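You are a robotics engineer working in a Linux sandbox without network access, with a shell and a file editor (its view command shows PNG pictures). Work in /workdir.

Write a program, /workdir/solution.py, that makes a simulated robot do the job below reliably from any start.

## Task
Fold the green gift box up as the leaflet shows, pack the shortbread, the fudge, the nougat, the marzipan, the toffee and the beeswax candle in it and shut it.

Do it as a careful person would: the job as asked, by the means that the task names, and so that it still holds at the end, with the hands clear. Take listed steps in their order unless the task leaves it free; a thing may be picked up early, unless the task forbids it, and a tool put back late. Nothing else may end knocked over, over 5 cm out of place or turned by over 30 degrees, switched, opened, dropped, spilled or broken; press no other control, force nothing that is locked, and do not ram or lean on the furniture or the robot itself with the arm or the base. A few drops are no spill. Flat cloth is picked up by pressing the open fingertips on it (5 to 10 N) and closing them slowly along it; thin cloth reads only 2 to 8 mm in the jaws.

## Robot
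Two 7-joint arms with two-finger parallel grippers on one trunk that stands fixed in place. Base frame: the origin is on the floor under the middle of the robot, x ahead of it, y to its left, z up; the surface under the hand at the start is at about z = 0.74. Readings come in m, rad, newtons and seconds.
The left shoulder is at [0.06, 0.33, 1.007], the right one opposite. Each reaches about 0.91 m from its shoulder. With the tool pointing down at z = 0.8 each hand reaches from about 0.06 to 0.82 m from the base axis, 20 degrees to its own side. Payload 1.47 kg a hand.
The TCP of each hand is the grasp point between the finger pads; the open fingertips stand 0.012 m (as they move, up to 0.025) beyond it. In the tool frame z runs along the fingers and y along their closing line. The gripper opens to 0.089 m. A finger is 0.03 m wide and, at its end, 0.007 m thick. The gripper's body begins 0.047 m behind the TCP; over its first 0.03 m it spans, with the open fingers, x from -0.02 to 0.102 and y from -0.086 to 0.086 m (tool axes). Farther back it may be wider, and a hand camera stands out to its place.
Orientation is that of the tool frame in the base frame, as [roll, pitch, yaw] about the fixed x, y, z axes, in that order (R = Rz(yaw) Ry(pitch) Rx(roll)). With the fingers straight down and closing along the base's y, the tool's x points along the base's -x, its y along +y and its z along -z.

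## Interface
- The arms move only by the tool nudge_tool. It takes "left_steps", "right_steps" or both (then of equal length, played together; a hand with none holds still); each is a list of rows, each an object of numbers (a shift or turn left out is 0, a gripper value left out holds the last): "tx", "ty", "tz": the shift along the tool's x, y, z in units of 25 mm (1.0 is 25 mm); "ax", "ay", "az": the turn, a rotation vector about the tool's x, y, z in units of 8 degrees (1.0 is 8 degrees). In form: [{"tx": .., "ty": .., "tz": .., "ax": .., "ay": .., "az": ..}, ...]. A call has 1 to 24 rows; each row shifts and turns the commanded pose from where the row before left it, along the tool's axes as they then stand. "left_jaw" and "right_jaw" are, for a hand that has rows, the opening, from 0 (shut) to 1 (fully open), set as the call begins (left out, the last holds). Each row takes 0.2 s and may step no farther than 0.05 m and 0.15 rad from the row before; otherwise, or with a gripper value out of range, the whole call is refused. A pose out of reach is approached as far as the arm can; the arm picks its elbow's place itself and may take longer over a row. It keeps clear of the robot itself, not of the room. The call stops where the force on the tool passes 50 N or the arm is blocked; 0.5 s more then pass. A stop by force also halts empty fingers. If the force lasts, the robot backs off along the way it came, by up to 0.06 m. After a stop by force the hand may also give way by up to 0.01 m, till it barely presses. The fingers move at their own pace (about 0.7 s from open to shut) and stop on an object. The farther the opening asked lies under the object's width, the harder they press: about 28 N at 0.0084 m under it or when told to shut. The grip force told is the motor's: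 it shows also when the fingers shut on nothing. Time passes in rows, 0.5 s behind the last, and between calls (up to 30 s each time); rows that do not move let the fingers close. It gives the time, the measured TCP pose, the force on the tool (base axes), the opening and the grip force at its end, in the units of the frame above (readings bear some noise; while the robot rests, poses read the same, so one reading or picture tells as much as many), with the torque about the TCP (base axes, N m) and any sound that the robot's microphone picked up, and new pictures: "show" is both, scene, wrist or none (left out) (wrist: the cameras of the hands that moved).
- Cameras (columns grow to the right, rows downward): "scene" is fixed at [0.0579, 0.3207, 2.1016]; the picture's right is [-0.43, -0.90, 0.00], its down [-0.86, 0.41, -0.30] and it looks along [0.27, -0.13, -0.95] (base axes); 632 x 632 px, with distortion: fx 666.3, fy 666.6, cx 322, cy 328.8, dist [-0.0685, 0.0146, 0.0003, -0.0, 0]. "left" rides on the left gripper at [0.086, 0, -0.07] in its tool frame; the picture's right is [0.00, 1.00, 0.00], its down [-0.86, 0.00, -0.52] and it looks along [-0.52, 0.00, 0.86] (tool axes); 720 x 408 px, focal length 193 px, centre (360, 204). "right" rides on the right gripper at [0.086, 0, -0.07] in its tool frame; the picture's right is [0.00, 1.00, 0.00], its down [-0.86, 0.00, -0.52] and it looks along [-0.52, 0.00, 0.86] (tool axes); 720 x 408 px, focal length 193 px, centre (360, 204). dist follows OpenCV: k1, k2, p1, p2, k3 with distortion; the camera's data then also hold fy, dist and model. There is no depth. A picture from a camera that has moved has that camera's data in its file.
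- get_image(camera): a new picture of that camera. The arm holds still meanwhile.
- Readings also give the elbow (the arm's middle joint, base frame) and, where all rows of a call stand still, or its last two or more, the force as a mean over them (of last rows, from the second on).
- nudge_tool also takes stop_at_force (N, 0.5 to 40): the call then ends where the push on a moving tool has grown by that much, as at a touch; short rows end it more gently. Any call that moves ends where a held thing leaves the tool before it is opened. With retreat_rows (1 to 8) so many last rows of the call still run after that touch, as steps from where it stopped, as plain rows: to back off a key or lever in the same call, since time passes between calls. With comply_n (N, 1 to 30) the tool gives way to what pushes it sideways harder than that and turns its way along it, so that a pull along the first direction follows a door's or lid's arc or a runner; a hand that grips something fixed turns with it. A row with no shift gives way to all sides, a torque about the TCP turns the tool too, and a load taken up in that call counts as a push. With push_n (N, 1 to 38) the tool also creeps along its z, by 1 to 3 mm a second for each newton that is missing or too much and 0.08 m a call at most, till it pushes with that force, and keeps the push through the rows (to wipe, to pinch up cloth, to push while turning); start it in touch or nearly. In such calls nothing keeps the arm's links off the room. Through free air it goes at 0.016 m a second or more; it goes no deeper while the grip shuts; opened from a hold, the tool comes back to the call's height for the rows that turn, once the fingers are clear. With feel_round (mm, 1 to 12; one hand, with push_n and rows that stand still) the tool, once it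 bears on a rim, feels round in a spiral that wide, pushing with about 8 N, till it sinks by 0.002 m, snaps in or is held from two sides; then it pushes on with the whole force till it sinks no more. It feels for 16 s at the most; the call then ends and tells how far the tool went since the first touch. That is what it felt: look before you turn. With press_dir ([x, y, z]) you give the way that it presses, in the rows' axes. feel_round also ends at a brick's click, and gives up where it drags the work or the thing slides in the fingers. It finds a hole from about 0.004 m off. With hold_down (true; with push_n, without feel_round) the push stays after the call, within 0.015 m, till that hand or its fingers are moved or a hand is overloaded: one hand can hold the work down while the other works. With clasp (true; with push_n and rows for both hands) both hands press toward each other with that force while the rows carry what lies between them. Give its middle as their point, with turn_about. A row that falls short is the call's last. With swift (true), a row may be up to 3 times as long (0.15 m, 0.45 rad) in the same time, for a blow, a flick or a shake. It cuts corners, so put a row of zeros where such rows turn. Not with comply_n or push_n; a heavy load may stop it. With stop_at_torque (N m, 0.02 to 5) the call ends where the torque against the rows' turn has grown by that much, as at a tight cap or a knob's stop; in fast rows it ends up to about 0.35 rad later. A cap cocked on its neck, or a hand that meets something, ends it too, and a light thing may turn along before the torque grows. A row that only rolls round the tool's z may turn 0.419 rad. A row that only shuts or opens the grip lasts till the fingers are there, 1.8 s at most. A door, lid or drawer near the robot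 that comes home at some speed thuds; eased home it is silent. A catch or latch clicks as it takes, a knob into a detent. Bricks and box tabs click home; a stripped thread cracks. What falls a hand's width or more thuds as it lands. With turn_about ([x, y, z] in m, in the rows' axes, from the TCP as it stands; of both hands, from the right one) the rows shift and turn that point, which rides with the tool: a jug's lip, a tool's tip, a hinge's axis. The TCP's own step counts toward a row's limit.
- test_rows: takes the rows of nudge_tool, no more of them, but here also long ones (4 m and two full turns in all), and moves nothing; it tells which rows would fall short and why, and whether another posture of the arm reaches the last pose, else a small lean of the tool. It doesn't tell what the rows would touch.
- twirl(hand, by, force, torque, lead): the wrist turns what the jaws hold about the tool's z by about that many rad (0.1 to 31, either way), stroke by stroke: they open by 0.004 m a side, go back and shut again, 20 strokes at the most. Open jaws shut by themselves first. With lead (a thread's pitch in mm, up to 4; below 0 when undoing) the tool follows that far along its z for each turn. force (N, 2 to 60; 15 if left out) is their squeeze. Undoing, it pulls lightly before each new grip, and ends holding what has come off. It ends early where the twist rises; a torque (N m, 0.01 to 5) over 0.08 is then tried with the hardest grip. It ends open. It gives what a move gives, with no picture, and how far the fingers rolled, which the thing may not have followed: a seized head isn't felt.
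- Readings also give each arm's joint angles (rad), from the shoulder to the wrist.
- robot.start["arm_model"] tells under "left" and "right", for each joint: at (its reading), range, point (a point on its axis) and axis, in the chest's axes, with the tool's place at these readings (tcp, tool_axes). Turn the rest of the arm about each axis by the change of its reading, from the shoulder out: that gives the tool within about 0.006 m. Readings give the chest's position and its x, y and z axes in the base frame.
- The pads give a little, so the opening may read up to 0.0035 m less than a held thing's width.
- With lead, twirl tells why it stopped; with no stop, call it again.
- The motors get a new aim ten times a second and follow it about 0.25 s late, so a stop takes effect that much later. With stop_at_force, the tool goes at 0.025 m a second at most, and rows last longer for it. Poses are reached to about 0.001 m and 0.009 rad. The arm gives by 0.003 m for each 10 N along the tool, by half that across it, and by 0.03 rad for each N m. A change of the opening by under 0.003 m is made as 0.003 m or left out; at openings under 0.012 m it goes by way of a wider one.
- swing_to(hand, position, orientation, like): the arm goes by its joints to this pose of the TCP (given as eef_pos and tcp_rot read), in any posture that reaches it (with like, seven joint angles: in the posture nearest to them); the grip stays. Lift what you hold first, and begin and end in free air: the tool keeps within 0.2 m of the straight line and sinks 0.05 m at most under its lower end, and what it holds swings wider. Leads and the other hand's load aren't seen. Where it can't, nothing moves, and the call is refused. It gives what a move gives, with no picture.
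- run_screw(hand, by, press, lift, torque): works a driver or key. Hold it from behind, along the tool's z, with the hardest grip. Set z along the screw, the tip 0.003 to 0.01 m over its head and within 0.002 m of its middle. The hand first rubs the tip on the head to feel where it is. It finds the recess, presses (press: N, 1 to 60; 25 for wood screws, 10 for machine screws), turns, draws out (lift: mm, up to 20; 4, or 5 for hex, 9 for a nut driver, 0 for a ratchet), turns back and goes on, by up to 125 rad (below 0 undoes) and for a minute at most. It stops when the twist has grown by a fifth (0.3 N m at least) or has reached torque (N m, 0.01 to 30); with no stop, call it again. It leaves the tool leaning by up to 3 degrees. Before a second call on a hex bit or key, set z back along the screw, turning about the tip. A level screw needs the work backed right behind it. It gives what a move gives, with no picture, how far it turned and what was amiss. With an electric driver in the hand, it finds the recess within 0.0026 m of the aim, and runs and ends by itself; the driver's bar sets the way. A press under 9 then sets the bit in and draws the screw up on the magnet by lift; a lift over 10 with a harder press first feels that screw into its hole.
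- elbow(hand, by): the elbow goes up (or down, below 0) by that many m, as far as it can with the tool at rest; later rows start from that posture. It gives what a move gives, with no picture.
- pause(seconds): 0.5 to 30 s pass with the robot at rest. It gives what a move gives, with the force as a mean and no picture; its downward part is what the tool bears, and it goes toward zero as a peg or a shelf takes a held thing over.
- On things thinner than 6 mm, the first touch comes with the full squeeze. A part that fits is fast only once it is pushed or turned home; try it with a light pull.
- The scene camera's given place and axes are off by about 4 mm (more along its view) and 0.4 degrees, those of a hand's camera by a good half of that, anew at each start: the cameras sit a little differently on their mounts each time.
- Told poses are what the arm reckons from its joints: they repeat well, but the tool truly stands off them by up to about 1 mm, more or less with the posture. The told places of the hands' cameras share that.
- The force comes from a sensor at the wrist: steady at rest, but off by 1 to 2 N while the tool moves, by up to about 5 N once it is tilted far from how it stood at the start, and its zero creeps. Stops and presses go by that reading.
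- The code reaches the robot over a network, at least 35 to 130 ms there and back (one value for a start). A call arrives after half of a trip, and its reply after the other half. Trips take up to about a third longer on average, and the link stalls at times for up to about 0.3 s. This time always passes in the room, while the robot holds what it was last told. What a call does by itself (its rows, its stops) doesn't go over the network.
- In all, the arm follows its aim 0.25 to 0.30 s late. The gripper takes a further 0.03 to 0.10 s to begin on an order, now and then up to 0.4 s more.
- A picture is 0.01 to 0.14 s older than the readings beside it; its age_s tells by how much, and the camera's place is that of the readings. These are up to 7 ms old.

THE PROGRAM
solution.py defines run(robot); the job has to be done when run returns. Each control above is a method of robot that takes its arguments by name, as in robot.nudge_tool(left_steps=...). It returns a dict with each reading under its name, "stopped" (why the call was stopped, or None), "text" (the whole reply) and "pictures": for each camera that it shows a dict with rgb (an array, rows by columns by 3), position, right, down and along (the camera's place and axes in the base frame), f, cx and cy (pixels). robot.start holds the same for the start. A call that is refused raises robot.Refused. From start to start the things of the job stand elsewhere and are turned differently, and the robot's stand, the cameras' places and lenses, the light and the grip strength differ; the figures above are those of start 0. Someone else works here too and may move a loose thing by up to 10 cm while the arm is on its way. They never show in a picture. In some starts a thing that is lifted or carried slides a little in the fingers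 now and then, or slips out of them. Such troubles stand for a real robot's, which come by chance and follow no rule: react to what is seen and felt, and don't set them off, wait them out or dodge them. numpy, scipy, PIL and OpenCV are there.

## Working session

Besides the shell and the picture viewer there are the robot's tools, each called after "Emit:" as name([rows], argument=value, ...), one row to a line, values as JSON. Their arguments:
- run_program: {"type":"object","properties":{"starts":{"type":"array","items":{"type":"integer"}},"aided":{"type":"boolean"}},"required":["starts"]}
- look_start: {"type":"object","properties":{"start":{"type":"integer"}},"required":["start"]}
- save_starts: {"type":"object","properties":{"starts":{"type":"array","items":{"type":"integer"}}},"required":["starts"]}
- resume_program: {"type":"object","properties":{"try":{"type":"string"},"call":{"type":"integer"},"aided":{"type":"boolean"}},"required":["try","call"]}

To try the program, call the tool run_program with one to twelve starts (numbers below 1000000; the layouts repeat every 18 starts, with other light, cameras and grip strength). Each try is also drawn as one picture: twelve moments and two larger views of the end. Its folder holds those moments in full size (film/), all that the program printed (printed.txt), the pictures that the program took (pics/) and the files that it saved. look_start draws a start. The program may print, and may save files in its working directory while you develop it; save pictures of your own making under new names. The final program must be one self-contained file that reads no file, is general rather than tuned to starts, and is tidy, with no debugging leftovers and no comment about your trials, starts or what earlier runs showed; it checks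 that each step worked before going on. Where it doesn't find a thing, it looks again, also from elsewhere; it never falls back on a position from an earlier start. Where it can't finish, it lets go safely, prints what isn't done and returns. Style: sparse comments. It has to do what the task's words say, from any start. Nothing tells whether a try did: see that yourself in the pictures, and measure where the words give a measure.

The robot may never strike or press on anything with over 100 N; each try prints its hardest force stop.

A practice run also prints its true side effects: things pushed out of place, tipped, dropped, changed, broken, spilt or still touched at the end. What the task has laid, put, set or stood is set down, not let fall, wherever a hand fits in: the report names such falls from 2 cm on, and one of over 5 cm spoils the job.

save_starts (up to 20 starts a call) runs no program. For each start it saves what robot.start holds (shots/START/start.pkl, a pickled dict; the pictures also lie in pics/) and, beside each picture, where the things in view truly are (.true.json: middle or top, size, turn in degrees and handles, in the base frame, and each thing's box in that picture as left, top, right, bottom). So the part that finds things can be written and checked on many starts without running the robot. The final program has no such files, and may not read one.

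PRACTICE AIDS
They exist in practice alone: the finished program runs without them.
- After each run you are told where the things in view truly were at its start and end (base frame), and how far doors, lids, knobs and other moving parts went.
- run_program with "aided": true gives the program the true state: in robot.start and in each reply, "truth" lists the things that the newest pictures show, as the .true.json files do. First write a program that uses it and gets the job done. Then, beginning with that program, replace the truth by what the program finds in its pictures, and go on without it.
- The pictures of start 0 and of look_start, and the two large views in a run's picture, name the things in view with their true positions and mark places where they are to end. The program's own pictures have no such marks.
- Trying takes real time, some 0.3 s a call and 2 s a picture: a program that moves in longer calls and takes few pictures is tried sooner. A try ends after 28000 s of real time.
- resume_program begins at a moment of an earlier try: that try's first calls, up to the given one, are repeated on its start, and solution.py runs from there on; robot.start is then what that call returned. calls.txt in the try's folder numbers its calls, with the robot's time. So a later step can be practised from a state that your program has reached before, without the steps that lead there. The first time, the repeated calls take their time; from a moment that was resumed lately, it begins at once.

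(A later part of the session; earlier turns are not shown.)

```bash
cd /workdir; cat src/a_kin.py src/b_eyes.py
```

```text
from collections import namedtuple
from contextlib import suppress
from itertools import product

import cv2
import numpy as np
from scipy.spatial.transform import Rotation as Rot

L, R = 'left', 'right'
OTHER = {L: R, R: L}
D = np.radians
WMAX = 0.0888
GIVE = np.array([0.62, 0.84, 1.3, 1.25, 1.5, 2.3, 0.8]) * 1e-3


def V(*a):
    return np.array(a, float)


def unit(v):
    return v / np.linalg.norm(v)


def rotvec(v):
    return cv2.Rodrigues(np.asarray(v, float))[0]


def logrot(M):
    return Rot.from_matrix(M).as_rotvec()


def rot(axis, deg):
    return rotvec(unit(np.asarray(axis, float)) * D(deg))


def az(deg):
    return V(np.cos(D(deg)), np.sin(D(deg)), 0)


UP = V(0, 0, 1)


def ori(cam, lean=0, to=0):
    """Fingers down, the camera towards azimuth cam, the wrist leaning towards azimuth to."""
    return rot(az(to + 90), lean) @ rot(UP, cam - 180) @ np.diag([-1., 1, -1])


def split(M):
    """An orientation as the lean's rotation vector and the camera's azimuth."""
    axis = np.cross(UP, -M[:, 2])
    lean = axis / (np.linalg.norm(axis) + 1e-12) * np.arccos(np.clip(-M[2, 2], -1, 1))
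    x = rotvec(-lean) @ M[:, 0]
    return lean, np.degrees(np.arctan2(x[1], x[0]))


def tip_ext(w):
    return 0.055 * np.cos(np.arcsin((w / 2 - 0.009) / 0.055)) - 0.0299


TIP = V(0, 0, tip_ext(0))


def segment_gaps(a, b):
    """Gaps between two sets of capsules (start, end, radius)."""
    p, d1, q, d2 = a[0][:, None], (a[1] - a[0])[:, None], b[0][None], (b[1] - b[0])[None]
    r = p - q
    A, E, B = (d1 * d1).sum(-1) + 1e-12, (d2 * d2).sum(-1) + 1e-12, (d1 * d2).sum(-1)
    C, F = (d1 * r).sum(-1), (d2 * r).sum(-1)
    s = np.clip((B * F - C * E) / (A * E - B * B + 1e-15), 0, 1)
    t = np.clip((B * s + F) / E, 0, 1)
    s = np.clip((B * t - C) / A, 0, 1)
    return np.linalg.norm(r + s[..., None] * d1 - t[..., None] * d2, axis=-1) - a[2][:, None] - b[2][None]


class Arm:
    def __init__(self, start, hand):
        m = start['arm_model'][hand]
        C, o = np.array(start['chest axes']).T, np.array(start['chest position'])
        self.side = 1 if hand == R else -1
        self.q0, self.lim = np.array(m['at']), np.array(m['range'])
        self.pt = np.array(m['point']) @ C.T + o
        self.ax = np.array([unit(C @ a) for a in m['axis']])
        self.K = np.array([np.cross(np.eye(3), a) for a in self.ax])
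        self.KK = self.K @ self.K
        self.p0 = C @ np.array(m['tcp']) + o
        self.R0 = Rot.from_matrix(C @ np.array(m['tool_axes']).T).as_matrix()

    def fk(self, q):
        d = (q - self.q0)[:, None, None]
        turn = np.eye(3) + np.sin(d) * self.K + (1 - np.cos(d)) * self.KK
        M, t, P, A = np.eye(3), np.zeros(3), np.empty((7, 3)), np.empty((7, 3))
        for i in range(7):
            P[i], A[i] = M @ self.pt[i] + t, M @ self.ax[i]
            M = M @ turn[i]
            t = P[i] - M @ self.pt[i]
        return M @ self.p0 + t, M @ self.R0, P, A

    def ik(self, pose, q, swivel=None, rounds=30):
        q = np.array(q, float)
        for _ in range(rounds):
            p, M, P, A = self.fk(q)
            e = np.concatenate([pose[0] - p, 0.3 * cv2.Rodrigues(pose[1] @ M.T)[0][:, 0]])
            J = np.vstack([np.cross(A, p - P).T, 0.3 * A.T])
            if swivel is not None:
                J, e = np.vstack([J, 0.3 * np.eye(7)[2]]), np.append(e, 0.3 * (swivel - q[2]))
            if e @ e < 1e-8:
                return q
            d = J.T @ np.linalg.solve(J @ J.T + 1e-4 * np.eye(len(e)), e)
            q += d * min(1, 0.4 / np.abs(d).max())
        return None

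    def slack(self, q):
        """Least angle left to a joint limit or to the stretched elbow."""
        return min((q - self.lim[:, 0]).min(), (self.lim[:, 1] - q).min(), q[3] - 0.62)

    def solve(self, pose, q=None):
        """Joint angles for a pose: with the elbow up, or else as reached from q."""
        d = pose[0] - 0.2 * pose[1][:, 2] - self.pt[1]
        if q is None:
            bearing = np.arctan2(d[1], d[0])
            q = self.ik(pose, [self.side * bearing, 0.3, 0, 1.8, 0, 1.0, self.side * (bearing - D(split(pose[1])[1]))], 0)
        else:
            q = self.ik(pose, q + self.side * np.eye(7)[6] * D(split(self.fk(q)[1])[1] - split(pose[1])[1]))
        if q is not None:
            q[6] = (q[6] + np.pi) % (2 * np.pi) - np.pi
        return q

    def give(self, q, force, torque):
        p, M, P, A = self.fk(q)
        J, z = np.vstack([np.cross(A, p - P).T, A.T]), M[:, 2]
        d = J @ (GIVE * (J.T @ np.r_[force, torque]))
        return d[:3] + 0.00017 * force + 0.00011 * z * (z @ force), d[3:] + 0.029 * torque

    def capsules(self, q, w):
        p, M, P, A = self.fk(q)
        sh, el, wr, fl, z = P[1], P[3], P[5], P[6], M[:, 2]
        up, fore, s2, s4, s6 = (self.side * A[i] for i in (2, 4, 1, 3, 5))
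        C = [(sh - 0.25 * UP, sh, 0.06), (sh, sh + 0.075 * s2, 0.057),
             (sh + 0.07 * s2, sh + 0.07 * s2 + 0.13 * up, 0.055), (sh + 0.14 * up, el, 0.06),
             (el - 0.07 * s4, el + 0.01 * s4, 0.055), (el - 0.07 * s4, wr - 0.24 * fore - 0.05 * s4, 0.052),
             (wr - 0.3 * fore, wr - 0.15 * fore, 0.048), (wr - 0.15 * fore, wr - 0.08 * fore - 0.05 * s6, 0.04),
             (wr - 0.08 * fore - 0.05 * s6, wr - 0.055 * s6, 0.037), (wr - 0.055 * s6, wr + 0.005 * s6, 0.045),
             (wr, fl - 0.097 * z, 0.046), (fl - 0.105 * z, fl - 0.01 * z, 0.043)]
        e = tip_ext(w)
        T = [((0.035, 0, -0.125), (0.09, 0, -0.075), 0.011), ((0.09, 0, -0.072), (0.09, 0, -0.072), 0.021),
             ((-0.033, 0, -0.115), (-0.033, 0, -0.09), 0.024)]
        for s in (-1, 1):
            knuckle = (0, s * (0.042 + 0.37 * w), -0.047 - 0.1 * w)
            T += [((0, s * 0.018, -0.125), (0, s * 0.028, -0.077), 0.034), ((0, s * 0.035, -0.075), knuckle, 0.013),
                  (knuckle, (0, s * (w / 2 + 0.008), e - 0.045), 0.013)]
            T += [((x, s * (w / 2 + 0.005), e - 0.045), (x, s * (w / 2 + 0.003), e - 0.006), 0.006) for x in (-0.009, 0.009)]
        a, b, r = (np.array(x) for x in zip(*C))
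        ta, tb, tr = (np.array(x) for x in zip(*T))
        return np.vstack([a, p + ta @ M.T]), np.vstack([b, p + tb @ M.T]), np.r_[r, tr]

    def cramp(self, pose, q):
        """The gap between the hand and the arm's own shoulder."""
        if np.linalg.norm((pose[0] - self.pt[1])[:2]) > 0.3:
            return 1
        body = self.capsules(q, WMAX)
        return segment_gaps([x[:2] for x in body], [x[11:] for x in body]).min()


TABLE = 0.74
STAND = 0.27
CARD = 0.003
HALF_U, HALF_V = 0.0965, 0.0768
THINGS = {'shortbread': (0.058, 0.036, 0.02), 'fudge': (0.056, 0.03, 0.02), 'nougat': (0.058, 0.026, 0.02),
          'marzipan': (0.052, 0.028, 0.019), 'toffee': (0.043, 0.043, 0.019), 'beeswax candle': (0.038, 0.038, 0.021)}
# The least brightness, then rows of saturation, lowest hue and highest hue.
COLOURS = {'shortbread': (0.3, (0, -90, 270), (0.07, -90, 270), (0.12, 25, 90), (0.4, 36, 52)),
           'fudge': (0.15, (0.15, 5, 24), (1, 0, 9)),
           'nougat': (0.15, (0.15, 175, 230), (0.9, 175, 230)),
           'marzipan': (0.15, (0.12, -35, 18), (0.3, -28, 11), (0.45, -22, 3), (0.7, -12, 2)),
           'toffee': (0.05, (0.25, 18, 27.5), (0.7, 15, 26), (1, 8, 25)),
           'beeswax candle': (0.15, (0.4, 42, 70), (0.75, 35, 60), (1, 26, 52))}


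def radial(out, deg):
    return az(out) * np.cos(D(deg)) + UP * np.sin(D(deg))


class Thing(namedtuple('Thing', 'score middle yaw size')):
    """A sighting: how sure it is (up to 1), the middle of the foot, the yaw, and the size as the thing lies."""

    @property
    def round(self):
        return self.size[0] == self.size[1]

    def beside(self, P):
        """How far points lie outside the footprint."""
        q = np.abs((P - self.middle) @ rot(UP, self.yaw))[..., :2]
        return np.linalg.norm(q, axis=-1) - self.size[0] / 2 if self.round else (q - V(*self.size[:2]) / 2).max(-1)

    def outline(self):
        half = V(*self.size) / 2
        ring = np.clip([az(a) * (half[0] if self.round else 0.04) for a in range(0, 360, 10)], -half, half)
        return self.middle + ring @ rot(UP, self.yaw).T + self.size[2] * UP

    def near(self, other, gap):
        turn = 0 if self.round else (self.yaw - other.yaw + 90) % 180 - 90
        return self.size == other.size and np.linalg.norm(self.middle - other.middle) < gap and abs(turn) < 12


def blank():
    """The flat blank's panels in the box's frame: name -> (parent, outline); the first edge is the crease."""
    band = lambda u, v0, v1, u1=None: [(-u, v0), (u, v0), (u1 or u, v1), (-(u1 or u), v1)]
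    panels = {'base': (None, band(HALF_U, HALF_V, -HALF_V)),
              'front wall': ('base', band(HALF_U, -HALF_V, -0.1247)),
              'wall top': ('front wall', band(0.0935, -0.1247, -0.1316)),
              'inner wall': ('wall top', band(0.0935, -0.1316, -0.1785, 0.092)),
              'back wall': (None, band(HALF_U, HALF_V, 0.125)),
              'lid': ('back wall', band(0.0925, 0.125, 0.269)),
              'tuck': ('lid', band(0.088, 0.269, 0.31, 0.076))}
    for s, end in ((-1, 'near'), (1, 'far')):
        for name, parent, outline in (
                ('side', 'base', [(HALF_U, -0.0733), (HALF_U, 0.0733), (0.1455, 0.0733), (0.1455, -0.0733)]),
                ('front ear', end + ' side', [(0.0985, -0.0733), (0.1435, -0.0733), (0.1435, -0.1135), (0.1335, -0.1335), (0.0985, -0.1335)]),
                ('back ear', end + ' side', [(0.0985, 0.0733), (0.1435, 0.0733), (0.1435, 0.11), (0.1335, 0.13), (0.0985, 0.13)]),
                ('wing', 'lid', [(0.0925, 0.131), (0.0925, 0.262), (0.1325, 0.248), (0.1325, 0.176), (0.1205, 0.156), (0.1055, 0.139)])):
            panels[f'{end} {name}'] = parent, [(s * u, v) for u, v in outline]
    return panels


class Box:
    """The box as hinged panels. Its state is x, y, yaw and the angle of each crease (degrees)."""

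    def __init__(self):
        panels = blank()
        self.names = list(panels)
        self.parent = [self.names.index(p) if p else -1 for p, _ in panels.values()]
        self.faces = np.tile(V([0, 0, 1, -CARD], [0, 0, -1, 0]), (len(panels), 4, 1))
        self.crease, rim = [], []
        for k, (_, outline) in enumerate(panels.values()):
            C = np.c_[outline, np.full(len(outline), CARD / 2)]
            for e, (a, b) in enumerate(zip(C, np.roll(C, -1, 0))):
                out = unit(np.cross(b - a, UP))
                out *= np.sign(out @ (a - C.mean(0)))
                self.faces[k, e] = *out, -out @ a
                if e == 0:
                    self.crease.append((a, np.cross(UP, out)))
                n = round(np.linalg.norm(b - a) / 0.007)
                rim += [(k, e, a + (b - a) * (i + 0.5) / n + z * UP, out) for i in range(n) for z in (-CARD / 2, CARD / 2)]
        self.panel, side, self.rim, self.out = (np.array(x) for x in zip(*rim))
        joined = (self.faces @ np.c_[self.rim + 0.001 * self.out, np.ones(len(side))].T < 1e-9).all(1).any(0)
        votes = np.zeros(self.faces.shape[:2])
        np.add.at(votes, (self.panel, side), joined - 0.5)
        self.green = votes >= 0
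        self.state = np.zeros(3 + len(panels))

    def slot(self, name):
        return 3 + self.names.index(name)

    def __getitem__(self, name):
        return self.state[self.slot(name)]

    def __setitem__(self, name, angle):
        self.state[self.slot(name)] = angle

    def hangs_on(self, name):
        """For each point of the outline, whether it moves with that crease."""
        moves = []
        for own, parent in zip(self.names, self.parent):
            moves.append(own == name or (parent >= 0 and moves[parent]))
        return np.array(moves)[self.panel[1::2]]

    def spread(self, angle):
        """How far the state may be off: by angle for the creases that have been folded."""
        return np.r_[0.02, 0.02, 5, angle * (self.state[3:] != 0)]

    def frames(self, state):
        F = {-1: (rot(UP, state[2]), V(state[0], state[1], TABLE))}
        for k, (point, axis) in enumerate(self.crease):
            (M, t), turn = F[self.parent[k]], rotvec(axis * D(state[3 + k]))
            F[k] = M @ turn, t + M @ (point - turn @ point)
        return tuple(np.array(x)[1:] for x in zip(*F.values()))

    def place(self, frames, panel, P):
        return np.einsum('nij,nj->ni', frames[0][panel], P) + frames[1][panel]

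    def outline(self):
        return self.place(self.frames(self.state), self.panel[1::2], self.rim[1::2])

    def cast(self, frames, view, pixel):
        """Whether these pixels show green card, and the depth at which they meet the box."""
        M, t = frames
        normals = self.faces[..., :3] @ M.transpose(0, 2, 1)
        above = np.einsum('kej,kj->ke', normals, view.position - t) + self.faces[..., 3]
        slope = np.float32(normals) @ np.float32(view.rays(pixel).T) + 1e-12
        far = np.float32(-above[..., None]) / slope
        entry = np.where(slope < 0, far, 0)
        depth = entry.max(1)
        depth[(depth <= 0) | (depth > np.where(slope > 0, far, 9).min(1))] = 9
        k, i = depth.argmin(0), np.arange(len(pixel))
        return self.green[k, entry[k, :, i].argmax(1)] & (depth[k, i] < 9), depth[k, i]

    def edges(self, state, view):
        """The rim points that should show as an edge from green to brown: panel, place, pixel, normal, depth."""
        frames = self.frames(state)
        pixel, depth = view.project(self.place(frames, self.panel, self.rim))
        along = view.project(self.place(frames, self.panel, self.rim + 0.001 * np.cross(self.out, UP)))[0] - pixel
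        normal = along[:, ::-1] * (1, -1) / (np.linalg.norm(along, axis=1)[:, None] + 1e-9)
        i = np.flatnonzero(view.sees(pixel, depth))
        (a, near), (b, far) = (self.cast(frames, view, pixel[i] + s * normal[i]) for s in (-0.1, 0.1))
        normal[i[b]] *= -1
        i = i[(a != b) & (np.abs(np.minimum(near, far) - depth[i]) < 0.003)]
        i = i[self.cast(frames, view, pixel[i] - 2.2 * normal[i])[0] & ~self.cast(frames, view, pixel[i] + 2 * normal[i])[0]]
        return self.panel[i], self.rim[i], pixel[i], normal[i], depth[i]


class View:
    """A hand camera's picture. Its tint is above 0 on green card and below 0 on wood and cut edges."""

    def __init__(self, hand, picture, mount, gain):
        self.hand, self.picture, self.f = hand, picture, picture['f']
        self.middle = V(picture['cx'], picture['cy']) - 0.5
        self.rgb = cv2.GaussianBlur(np.float32(picture['rgb'] * gain), (0, 0), 0.6)
        red, green = self.rgb[..., 0], self.rgb[..., 1]
        self.tint = (green - red) / (green + red + 20)
        hue, self.saturation, self.value = cv2.split(cv2.cvtColor(self.rgb / 255, cv2.COLOR_RGB2HSV))
        self.hue = (hue + 90) % 360 - 90
        brown = (np.abs(hue - 30) < 12) & (np.abs(self.saturation - 0.54) < 0.2) & (self.value > 0.15)
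        self.cast = np.median(np.append(hue[brown & (self.value > 0.35)], 30)) - 30
        self.wood = brown & (np.abs(hue - self.cast - 32.5) < 6)
        self.ground = self.wood | ((np.abs(hue - self.cast - 125) < 40) & (self.tint > 0.06))
        self.set_mount(mount)

    def likeness(self, name):
        """1 where a thing's colour shows, -1 on the table and the card, about 0 on all else."""
        dark, (s, low, high) = COLOURS[name][0], np.array(COLOURS[name][1:]).T
        hue = self.hue - self.cast * (self.hue > 15)
        own = (hue > np.interp(self.saturation, s, low, 360, 360)) & (hue < np.interp(self.saturation, s, high)) & (self.value > dark)
        glare = (self.value > 0.45) * np.minimum(0.6, 3 * cv2.blur(np.float32(own), (31, 31)))
        return np.float32(np.select([own, self.ground, self.saturation * self.value > 0.2], [1, -1, -0.6], glare))

    def clear(self, P):
        """Whether the table or the card shows through these points."""
        return self.at(cv2.erode(np.float32(self.ground), np.ones((3, 3))), P) > 0.5

    def set_mount(self, mount):
        axes = Rot.from_matrix(np.array([self.picture[k] for k in ('right', 'down', 'along')]).T).as_matrix()
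        self.position, self.axes = self.picture['position'] + axes @ mount[:3], axes @ rotvec(mount[3:])

    def project(self, P):
        d = (P - self.position) @ self.axes
        return self.middle + self.f * d[..., :2] / np.maximum(d[..., 2:], 0.005), d[..., 2]

    def rays(self, pixel):
        return np.c_[(pixel - self.middle) / self.f, np.ones(len(pixel))] @ self.axes.T

    def sees(self, pixel, depth):
        return (depth > 0.02) & (pixel > 3).all(-1) & (pixel < np.array(self.tint.shape[::-1]) - 4).all(-1)

    def sample(self, image, pixel):
        pixel = np.float32(np.clip(pixel, -9, 9999))
        return cv2.remap(image, pixel[..., 0], pixel[..., 1], cv2.INTER_LINEAR)

    def at(self, image, P):
        pixel, depth = self.project(P)
        return self.sample(image, np.where(depth[..., None] > 0.02, pixel, -9))

    def find_edges(self, pixel, normal, reach):
        """How far along each normal the nearest edge from green to brown lies, and whether the place is in plain view."""
        if not len(pixel):
            return np.zeros(0), np.zeros(0, bool)
        s = np.arange(-reach - 3, reach + 4)
        T = self.sample(self.tint, pixel[:, None] + s[:, None] * normal[:, None])
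        a, b = T[:, 2:-3] - 0.04, T[:, 3:-2] - 0.04
        edge = (a > 0) & (b <= 0) & (T[:, :-5] > 0.11) & (np.minimum(np.minimum(T[:, 3:-2], T[:, 4:-1]), T[:, 5:]) < -0.045)
        where = np.where(edge, s[2:-3] + a / np.maximum(a - b, 1e-6), 99)
        plain = T[:, [reach, reach + 6]]
        return where[np.arange(len(T)), np.abs(where).argmin(1)], ((plain > 0.1) | (plain < -0.06)).all(1)


class Eyes:
    def __init__(self, start):
        self.box, self.mount, self.gain = Box(), {}, {}
        for h in (L, R):
            # The gripper's white housing fills the bottom middle of its camera's picture.
            rgb = start['pictures'][h]['rgb']
            rows, columns = rgb.shape[:2]
            white = np.median(rgb[-rows // 11:, columns // 3:-columns // 3], (0, 1)) + 1
            self.mount[h], self.gain[h] = np.zeros(6), np.clip(white[1] / white * (1.01, 1, 0.98), 0.88, 1.12)

    def views(self, reply):
        return [View(h, p, self.mount[h], self.gain[h]) for h, p in reply['pictures'].items() if h in self.mount]

    def agreement(self, state, views):
        """For each panel, how many edge points are seen where the state has them, and how many are missed."""
        count = np.zeros((2, len(self.box.names)))
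        for view in views:
            panel, _, pixel, normal, depth = self.box.edges(state, view)
            off, plain = view.find_edges(pixel, normal, 8)
            near = np.exp(-(off / (1.3 + 0.0012 * view.f / depth)) ** 4)
            count += [np.bincount(panel, w, count.shape[1]) for w in (near, plain * (1 - near))]
        return count

    def score(self, state, views):
        return self.agreement(state, views).sum(1) @ (1, -1)

    def fits(self, state, views, odds=2):
        seen, missed = self.agreement(state, views).sum(1)
        return seen > odds * max(20, missed)

    def track(self, state, views, folded):
        """Fit a state to the views; the folded creases may stand at any angle that card can rest at."""
        state = self.fit(state, views, self.box.spread(4))
        for name in folded:
            trials = np.tile(state, (52, 1))
            trials[1:, self.box.slot(name)] = np.linspace(-45 if 'ear' in name else 0.1, 107, 51)
            best = max(trials, key=lambda s: self.score(s, views) - min(0.4 * np.abs(s - state).sum(), 8))
            if (best != state).any():
                state = self.fit(best, views, self.box.spread(3))
        return state

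    def fit(self, start, views, spread, calibrate=False, reaches=(0.012, 0.009, 0.006, 0.004, 0.003, 0.002, 0.002)):
        """The state near start that best fits the edges seen; with calibrate, the camera mounts are fitted too."""
        box, n = self.box, len(start)
        x = np.r_[start, self.mount[L], self.mount[R]]
        prior = np.r_[start, np.zeros(12)]
        sigma = np.r_[spread, np.tile([0.002] * 3 + [0.004] * 3, 2) * calibrate]
        free = np.flatnonzero(sigma)

        def mounted(x):
            for view in views * calibrate:
                view.set_mount(x[n:n + 6] if view.hand == L else x[n + 6:])
            return box.frames(x)

        def across(x):
            frames = mounted(x)
            return np.concatenate([(v.project(box.place(frames, e[0], e[1]))[0] * e[3]).sum(1) for v, e in zip(views, edges)])

        for reach in reaches:
            edges = [box.edges(x, view) for view in views]
            off = np.concatenate([v.find_edges(e[2], e[3], 20)[0] for v, e in zip(views, edges)])
            zoom = np.concatenate([v.f / e[4] for v, e in zip(views, edges)])
            weight = np.maximum(0, 1 - (off / (1.5 + reach * zoom)) ** 2) / (0.8 + 0.001 * zoom)
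            now = across(x)
            J = np.array([across(x + 0.01 * sigma[i] * np.eye(len(x))[i]) - now for i in free]).T * 100 * weight[:, None]
            pull = (prior - x)[free] / sigma[free]
            x[free] += sigma[free] * np.linalg.solve(J.T @ J + np.eye(len(free)), J.T @ (weight * off) + pull)
            mounted(x)
        self.mount = {L: x[n:n + 6], R: x[n + 6:]}
        return x[:n]

    def search(self, views, span, turn):
        """The place, within span and turn of the present one, where the box covers the most green and the least wood."""
        box, proofs = self.box, []
        for view in views:
            tint = view.tint[::15, ::15].T
            proof = np.float32(tint > 0.1) - (tint < -0.05)
            proofs.append((view, 15 * np.argwhere(proof), proof[proof != 0]))

        def cover(state):
            frames = box.frames(state)
            return sum(proof @ box.cast(frames, view, pixel)[0] for view, pixel, proof in proofs)

        state, step = box.state, V(0.035, 0.035, 11)
        ticks = [range(-n, n + 1) for n in np.int32(np.round((span, span, turn) / step))]
        for _ in range(8):
            state = max((np.r_[state[:3] + step * k, state[3:]] for k in product(*ticks)), key=cover)
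            step, ticks = 0.65 * step, [(0, -1, 1)] * 3
        return state

    def back_line(self, views, things):
        """Points on the line where the free table ends behind the box."""
        x0, y0 = self.box.state[:2]
        xs, ys = x0 + np.arange(0, 0.4, 0.004), y0 + np.arange(-0.56, 0.26, 0.004)
        P = np.stack(np.meshgrid(xs, ys, TABLE), -1)[:, :, 0]
        free = np.uint8(np.any([v.at(np.float32(v.wood), P) > 0.5 for v in views], 0))
        corners = np.int32((self.box.outline()[:, :2] - (xs[0], ys[0])) / 0.004)
        cv2.fillConvexPoly(free, cv2.convexHull(corners), 1)
        for thing in things.values():
            free[np.linalg.norm(P - thing.middle, axis=-1) < 0.042] = 1
        free[:, :10] = 1
        free = cv2.morphologyEx(cv2.morphologyEx(free, cv2.MORPH_CLOSE, np.ones((7, 3))), cv2.MORPH_OPEN, np.ones((17, 1)))
        labels = cv2.connectedComponents(free, connectivity=4)[1]
        ends = np.where(labels == labels[0, 0], xs, 0).max(1)
        return np.c_[ends, ys][::3]

    def find(self, name, views, near, span):
        """The best sighting of a thing within span of a place; it may lie flat or on its side."""
        (length, width, height), found = THINGS[name], []
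        proofs = [(view, view.likeness(name)) for view in views]
        for size in ((length, width, height), (length, height, width)):
            thing = self.match(size, proofs, near, span, 0.001 if span < 0.06 else 0.003)
            found.append(thing if span < 0.06 else self.match(size, proofs, thing.middle, 0.008, 0.001))
        return found[1] if found[1].score > max(0.7, found[0].score + 0.04) else found[0]

    def match(self, size, proofs, near, span, cell):
        """What has a thing's colour both at its foot and at its top is its footprint."""
        n, m = round(0.042 / cell), round((span + 0.042) / cell)
        ticks = np.arange(-m, m + 1) * cell
        P = near + np.stack(np.meshgrid(ticks, ticks, 0), -1)[:, :, 0]
        top = P + size[2] * UP
        proof = sum(np.minimum(view.at(image, P), view.at(image, top)) for view, image in proofs)
        seen = sum(view.sees(*view.project(top)) for view, _ in proofs)
        lettering = cv2.getStructuringElement(cv2.MORPH_ELLIPSE, (round(0.009 / cell),) * 2)
        proof, found = cv2.morphologyEx(np.float32(proof / np.maximum(seen, 1)), cv2.MORPH_CLOSE, lettering), []
        for yaw in np.arange(0, 180, 2000 * cell) if size[0] > size[1] else [0]:
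            out = Thing(0, P[n, n], yaw, size).beside(P[:2 * n + 1, :2 * n + 1])
            inner = np.clip(0.5 - out / cell, 0, 1)
            ring = np.clip(0.5 - (out - 0.006) / cell, 0, 1) - inner
            _, score, _, (j, i) = cv2.minMaxLoc(cv2.matchTemplate(proof, np.float32(inner / inner.sum() - ring / ring.sum()) / 2, cv2.TM_CCORR))
            found.append(Thing(score, P[i + n, j + n], yaw, size))
        return max(found, key=lambda thing: thing.score)
```

```bash
cd /workdir; cat src/c_rig.py
```

```text
class Failed(Exception):
    """The job cannot be finished."""


class Stopped(Failed):
    """A step was broken off and may be tried again."""


def lowest(M, w=0):
    """The fingertip corner (tool frame) that lies lowest with the tool turned by M."""
    return V(-0.015 * np.clip(M[2, 0] * 20, -1, 1), -(w / 2 + 0.007) * np.clip(M[2, 1] * 20, -1, 1), tip_ext(w))


def raised(pose, dz):
    return pose[0] + dz * UP, pose[1]


def beside_gripper(pose, w, P):
    """How far points lie outside the gripper and its camera."""
    q = (P - pose[0]) @ pose[1]
    behind = tip_ext(w) - q[:, 2]
    thick = np.interp(behind, (0.03, 0.045, 0.075, 0.1), (0.015, 0.02, 0.02, 0.036))
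    wide = w / 2 + np.interp(behind, (0, 0.03, 0.045, 0.07), (0.007, 0.01, 0.021, 0.055 - 0.13 * w))
    camera = np.linalg.norm(q - (0.09, 0, -0.072), axis=1) - 0.023
    return np.minimum(camera, np.max([np.abs(q[:, 0]) - thick, np.abs(q[:, 1]) - wide, -behind], 0))


class Hands:
    """Moves both arms through poses (position, rotation matrix) and finds free ways for them."""

    def __init__(self, robot):
        self.robot, self.last, self.rise = robot, robot.start, {L: 0, R: 0}
        self.arm = {h: Arm(robot.start, h) for h in (L, R)}
        self.cmd = {h: self.pose(h) for h in (L, R)}
        self.jaw = {h: self.width(h) for h in (L, R)}
        self.zero = {h: np.zeros(6) for h in (L, R)}
        self.fence = self.slopes = self.obstacles = self.yielding = self.carrying = None

    def pose(self, h):
        return self.last[h + '_eef_pos'] + self.rise[h] * UP, Rot.from_euler('xyz', self.last[h + '_tcp_rot']).as_matrix()

    def joints(self, h):
        return np.array(self.last[h + '_joint angles'])

    def width(self, h):
        return self.last[h + '_gripper_width']

    def wrench(self, h):
        return np.r_[self.last[h + '_ft_force'], self.last[h + '_torque']] - self.zero[h]

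    def tare(self, h):
        self.zero[h] = self.zero[h] + self.wrench(h)

    def call(self, control, **args):
        self.last = getattr(self.robot, control)(**args)
        trace(self, control, args)  # DEV
        return self.last

    def wait(self, seconds):
        self.call('pause', seconds=seconds)

    def sync(self, h):
        """Work the commanded pose out from the measured one and the load."""
        p, M = self.pose(h)
        w = self.wrench(h)
        d, r = self.arm[h].give(self.joints(h), w[:3], w[3:])
        self.cmd[h] = p - d, rotvec(-r) @ M

    def loaded(self, h, pose, force, point):
        """The command that holds the tool at pose while force acts on that point of it."""
        q = self.arm[h].ik(pose, self.joints(h))
        d, r = self.arm[h].give(self.joints(h) if q is None else q, force, np.cross(pose[1] @ point, force))
        return pose[0] - d, rotvec(-r) @ pose[1]

    def move(self, paths, step=0.04, jaw=None, jolts=1, **mode):
        """Lead the hands through lists of poses. Tells whether a touch that was felt for, or a lost load, ended the move."""
        seq, jaw = {h: [self.cmd[h]] for h in paths}, jaw or {}
        for i in range(max(map(len, paths.values()))):
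            legs = {h: (seq[h][-1], P[min(i, len(P) - 1)]) for h, P in paths.items()}
            turns = {h: logrot(a[1].T @ b[1]) for h, (a, b) in legs.items()}
            n = int(np.ceil(max(max(np.linalg.norm(b[0] - a[0]) / step, np.linalg.norm(turns[h]) / 0.148, 1e-3)
                                for h, (a, b) in legs.items()) - 1e-6))
            for h, (a, b) in legs.items():
                seq[h] += [(a[0] + (b[0] - a[0]) * k / n, a[1] @ rotvec(turns[h] * k / n)) for k in range(1, n + 1)]
        for h, S in seq.items():
            Q, state, total = self.follow(h, S, self.joints(h))[0], self.state(), len(S) - 1
            if Q and self.gap(h, Q, jaw.get(h, self.jaw[h]), state) < min(0, self.gap(h, Q[:1], self.jaw[h], state) - 0.002):
                raise Stopped('the arms would meet')
        for first in range(0, total, 24):
            end, args = min(total, first + 24), dict(mode)
            for h, S in seq.items():
                rows = [np.r_[a[1].T @ (b[0] - a[0]) / 0.025, logrot(a[1].T @ b[1]) / D(8)]
                        for a, b in zip(S[first:end], S[first + 1:end + 1])]
                args[h + '_steps'] = [dict(zip(('tx', 'ty', 'tz', 'ax', 'ay', 'az'), map(float, r))) for r in rows]
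                if h in jaw:
                    self.jaw[h] = jaw[h]
                    args[h + '_jaw'] = float(np.clip(jaw[h] / WMAX, 0, 1))
                self.cmd[h] = S[end]
            stopped, meant = self.call('nudge_tool', **args)['stopped'], dict(self.cmd)
            stopped = stopped or 'out of reach' * ('out of reach' in self.last['text'])
            for h in (L, R):
                if stopped or ('push_n' in mode and h in seq):
                    self.sync(h)
            # Card that lay between the fingers counts as a held thing, and a jolt may trip the hand that holds the box down.
            jolted = jolts > 0 and any(f'{OTHER[h]} hand): the force on the tool passed' in stopped for h in seq)
            if jolted or ('left the tool' in stopped and not self.carrying):
                here = np.argmin([sum(np.linalg.norm(S[k][0] - self.cmd[h][0]) for h, S in seq.items()) for k in range(first, end)])
                for h in meant.keys() - seq.keys():
                    self.move({h: [meant[h]]}, 0.005, jolts=0)
                return self.move({h: S[first + here + 1:] for h, S in seq.items()}, min(1.1 * step, 0.049), jaw, jolts - jolted, **mode)
            if 'left the tool' in stopped or (stopped and 'stop_at_force' in mode):
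                return True
            if stopped:
                raise Stopped(stopped)
        return False

    def grip(self, h, w):
        self.move({h: [self.cmd[h]] * 3}, jaw={h: w})

    def shifted(self, h, d):
        return self.cmd[h][0] + d, self.cmd[h][1]

    def swing(self, h, pose):
        try:
            self.call('swing_to', hand=h, position=(pose[0] - self.rise[h] * UP).tolist(), like=self.arm[h].solve(pose).tolist(),
                      orientation=Rot.from_matrix(pose[1]).as_euler('xyz').tolist())
        except self.robot.Refused:
            return False
        self.cmd[h] = self.pose(h) if self.last['stopped'] else pose
        return not self.last['stopped']

    def straighten(self, h):
        """Bring an elbow that has drifted back up, if there is room for that."""
        q, goal, w = self.joints(h), self.arm[h].solve(self.cmd[h]), self.jaw[h]
        if not -0.3 < q[2] < 1 and goal is not None and self.arm[h].slack(goal) > 0.1:
            Q = np.linspace(q, goal, 9)
            body = self.body(h, Q, w)
            if self.room(body, fingers=True) > 1 and self.gap(h, Q, w, self.state()) > 0.02 and body[1][:, 2].min() > TABLE + 0.07:
                note('straighten', h, q.round(2))  # DEV
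                self.swing(h, self.cmd[h])

    def state(self):
        return {h: (self.joints(h), self.cmd[h], self.jaw[h]) for h in (L, R)}

    def follow(self, h, poses, q):
        """The joint angles along a list of poses, and how safely the arm gets through them (1: well)."""
        arm, Q = self.arm[h], []
        for pose in poses:
            q = arm.ik(pose, q)
            if q is None:
                return None, -9
            Q.append(q)
        return Q, min(min(arm.slack(q) / 0.12, (abs(q[5]) - 0.05) / 0.2, (arm.cramp(pose, q) - 0.004) / 0.02) for pose, q in zip(poses, Q))

    def body(self, h, Q, w):
        return tuple(np.concatenate(x) for x in zip(*(self.arm[h].capsules(q, w) for q in Q)))

    def gap(self, h, Q, w, state):
        q, _, wide = state[OTHER[h]]
        return segment_gaps(self.body(h, Q, w), self.body(OTHER[h], [q], wide)).min()

    def room(self, body, fingers=False, folding=False):
        """How clear (1: well) an arm stays of the leaning stands behind the fence, and of the work that it isn't folding."""
        P, r = np.vstack([body[0], body[1], (body[0] + body[1]) / 2]), np.tile(body[2], 3)
        high, slope = P[:, 2] - TABLE, np.interp(P[:, 1] - r, self.fence[:, 1], self.slopes)
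        before = (self.back(P[:, 1]) + slope * np.minimum(high, STAND) - P[:, 0]) / np.hypot(1, slope)
        before = np.where(high > STAND, np.hypot(np.maximum(before, 0), high - STAND), before)
        low = ((body[2] > 0.02) | fingers) & (np.minimum(body[0], body[1])[:, 2] - body[2] < self.obstacles[0][:, 2].max() + 0.03)
        work = (segment_gaps([x[low] for x in body], self.obstacles) + folding * self.yielding).min(initial=1)
        return min((before - r).min() + 0.002, work) / 0.008

    def back(self, y):
        return np.interp(y, self.fence[:, 1], self.fence[:, 0])

    def glance(self, h, poses, w, **how):
        """A quick rating of some poses by themselves, and the room that the arm takes up in them."""
        q = self.arm[h].solve(poses[0], self.joints(h))
        Q, score = (None, -9) if q is None else self.follow(h, poses, q)
        if score <= 0:
            return score, None
        body = self.body(h, Q, w)
        return min(score, self.room(body, **how), 1), body

    def rate(self, h, poses, w, state, beat=0, **how):
        """How safe a path is (1: well clear of everything), and the state after it."""
        Q, score = self.follow(h, poses, state[h][0])
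        if score <= beat:
            return score, None
        score = min(score, 1, self.gap(h, Q, w, state) / 0.022, self.room(self.body(h, Q, w), **how))
        return score, {**state, h: (Q[-1], poses[-1], w)}

    def legs(self, start, goal, floor):
        """The straight ways between two poses, turning either way round, with the fingertips above floor and a load level."""
        (la, ca), (lb, cb) = split(start[1]), split(goal[1])
        a, b = (np.maximum(p + M @ TIP, V(-9, -9, TABLE + floor)) for p, M in (start, goal))
        short = (cb - ca + 180) % 360 - 180
        for turn in (short, short - np.copysign(360, short)):
            n = int(np.ceil(max(np.linalg.norm(b - a) / 0.04, np.hypot(D(turn), np.linalg.norm(lb - la)) / 0.142, 1)))
            spin, poses = turn if self.carrying else 0, []
            for t in np.linspace(0, 1, n + 1):
                M = rotvec(rot(UP, t * spin) @ ((1 - t) * la + t * rot(UP, -spin) @ lb)) @ ori(ca + t * turn)
                poses.append((a + t * (b - a) - M @ TIP, M))
            yield poses

    def park(self, h):
        return V(0.36, 0.53 if h == L else -0.25, 0.95), ori(70 if h == L else -40)

    def route(self, h, goal, w, state):
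        """The best free way to a pose: its score, its poses and the state after it."""
        start = state[h][1]
        mid = (start[0] + goal[0]) / 2
        away = V(-0.04, 0.08 if h == L else -0.08, 0.03)
        vias = [(mid + d, M) for d in (away, 2 * away, V(0.06, away[1], 0.06)) for M in (goal[1], start[1])]
        best, clear = (0, None, None), max(0.085, self.obstacles[0][:, 2].max() - TABLE + 0.025)
        for via, floor in product([None] + vias + [self.park(h)], (0.072, clear) if self.carrying else (clear, 0.075)):
            if via is None:
                ways = self.legs(start, goal, floor)
            else:
                ways = (a + b for a in self.legs(start, via, floor) for b in self.legs(via, goal, floor))
            for way in ways:
                ahead = way if way[0][0][2] > start[0][2] + 0.035 else way[1:]
                score, after = self.rate(h, ahead + [goal], w, state, best[0], fingers=floor < clear)
                if score > best[0] + 0.05:
                    best = score, way + [goal], after
                if best[0] >= 0.7:
                    return best
        return best

    def plan(self, goals, lifting=None, stay=None):
        """Free ways for a list of (hand, pose, jaw), in either order. Unless it is to stay, a hand may first make way."""
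        other = OTHER[goals[0][0]]
        orders = [goals, goals[::-1]][:len(goals)] + [[(other, self.park(other), self.jaw[other])] + goals] * (other != stay)
        best, now = (0, None, None), self.state()
        if lifting:
            pose = raised(self.pose(lifting), 0.06)
            now[lifting] = self.arm[lifting].ik(pose, now[lifting][0]), pose, 0
        for order in orders:
            state, total, moves = now, 1, []
            for h, goal, w in order:
                score, way, state = self.route(h, goal, w, state)
                total = min(total, score)
                moves.append((h, way, w))
                if total <= best[0]:
                    break
            if total > best[0] + 0.05:
                best = total, moves, state
            if best[0] >= 0.7:
                break
        return best

    def travel(self, moves):
        """Go along planned ways. Returns False if a carried thing was lost."""
        for h, way, w in moves:
            if self.move({h: way + way[-1:]}, step=0.045, jaw={h: w}):
                return False
            (p, M), goal = self.pose(h), way[-1]
            if np.linalg.norm(p - goal[0]) > 0.002 or np.linalg.norm(logrot(M @ goal[1].T)) > 0.015:
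                note('resync', np.round((p - goal[0]) * 1000, 1), np.round(logrot(M @ goal[1].T), 3))  # DEV
                self.cmd[h] = p, M
                self.move({h: [goal] * 2})
            self.tare(h)
        return True
```

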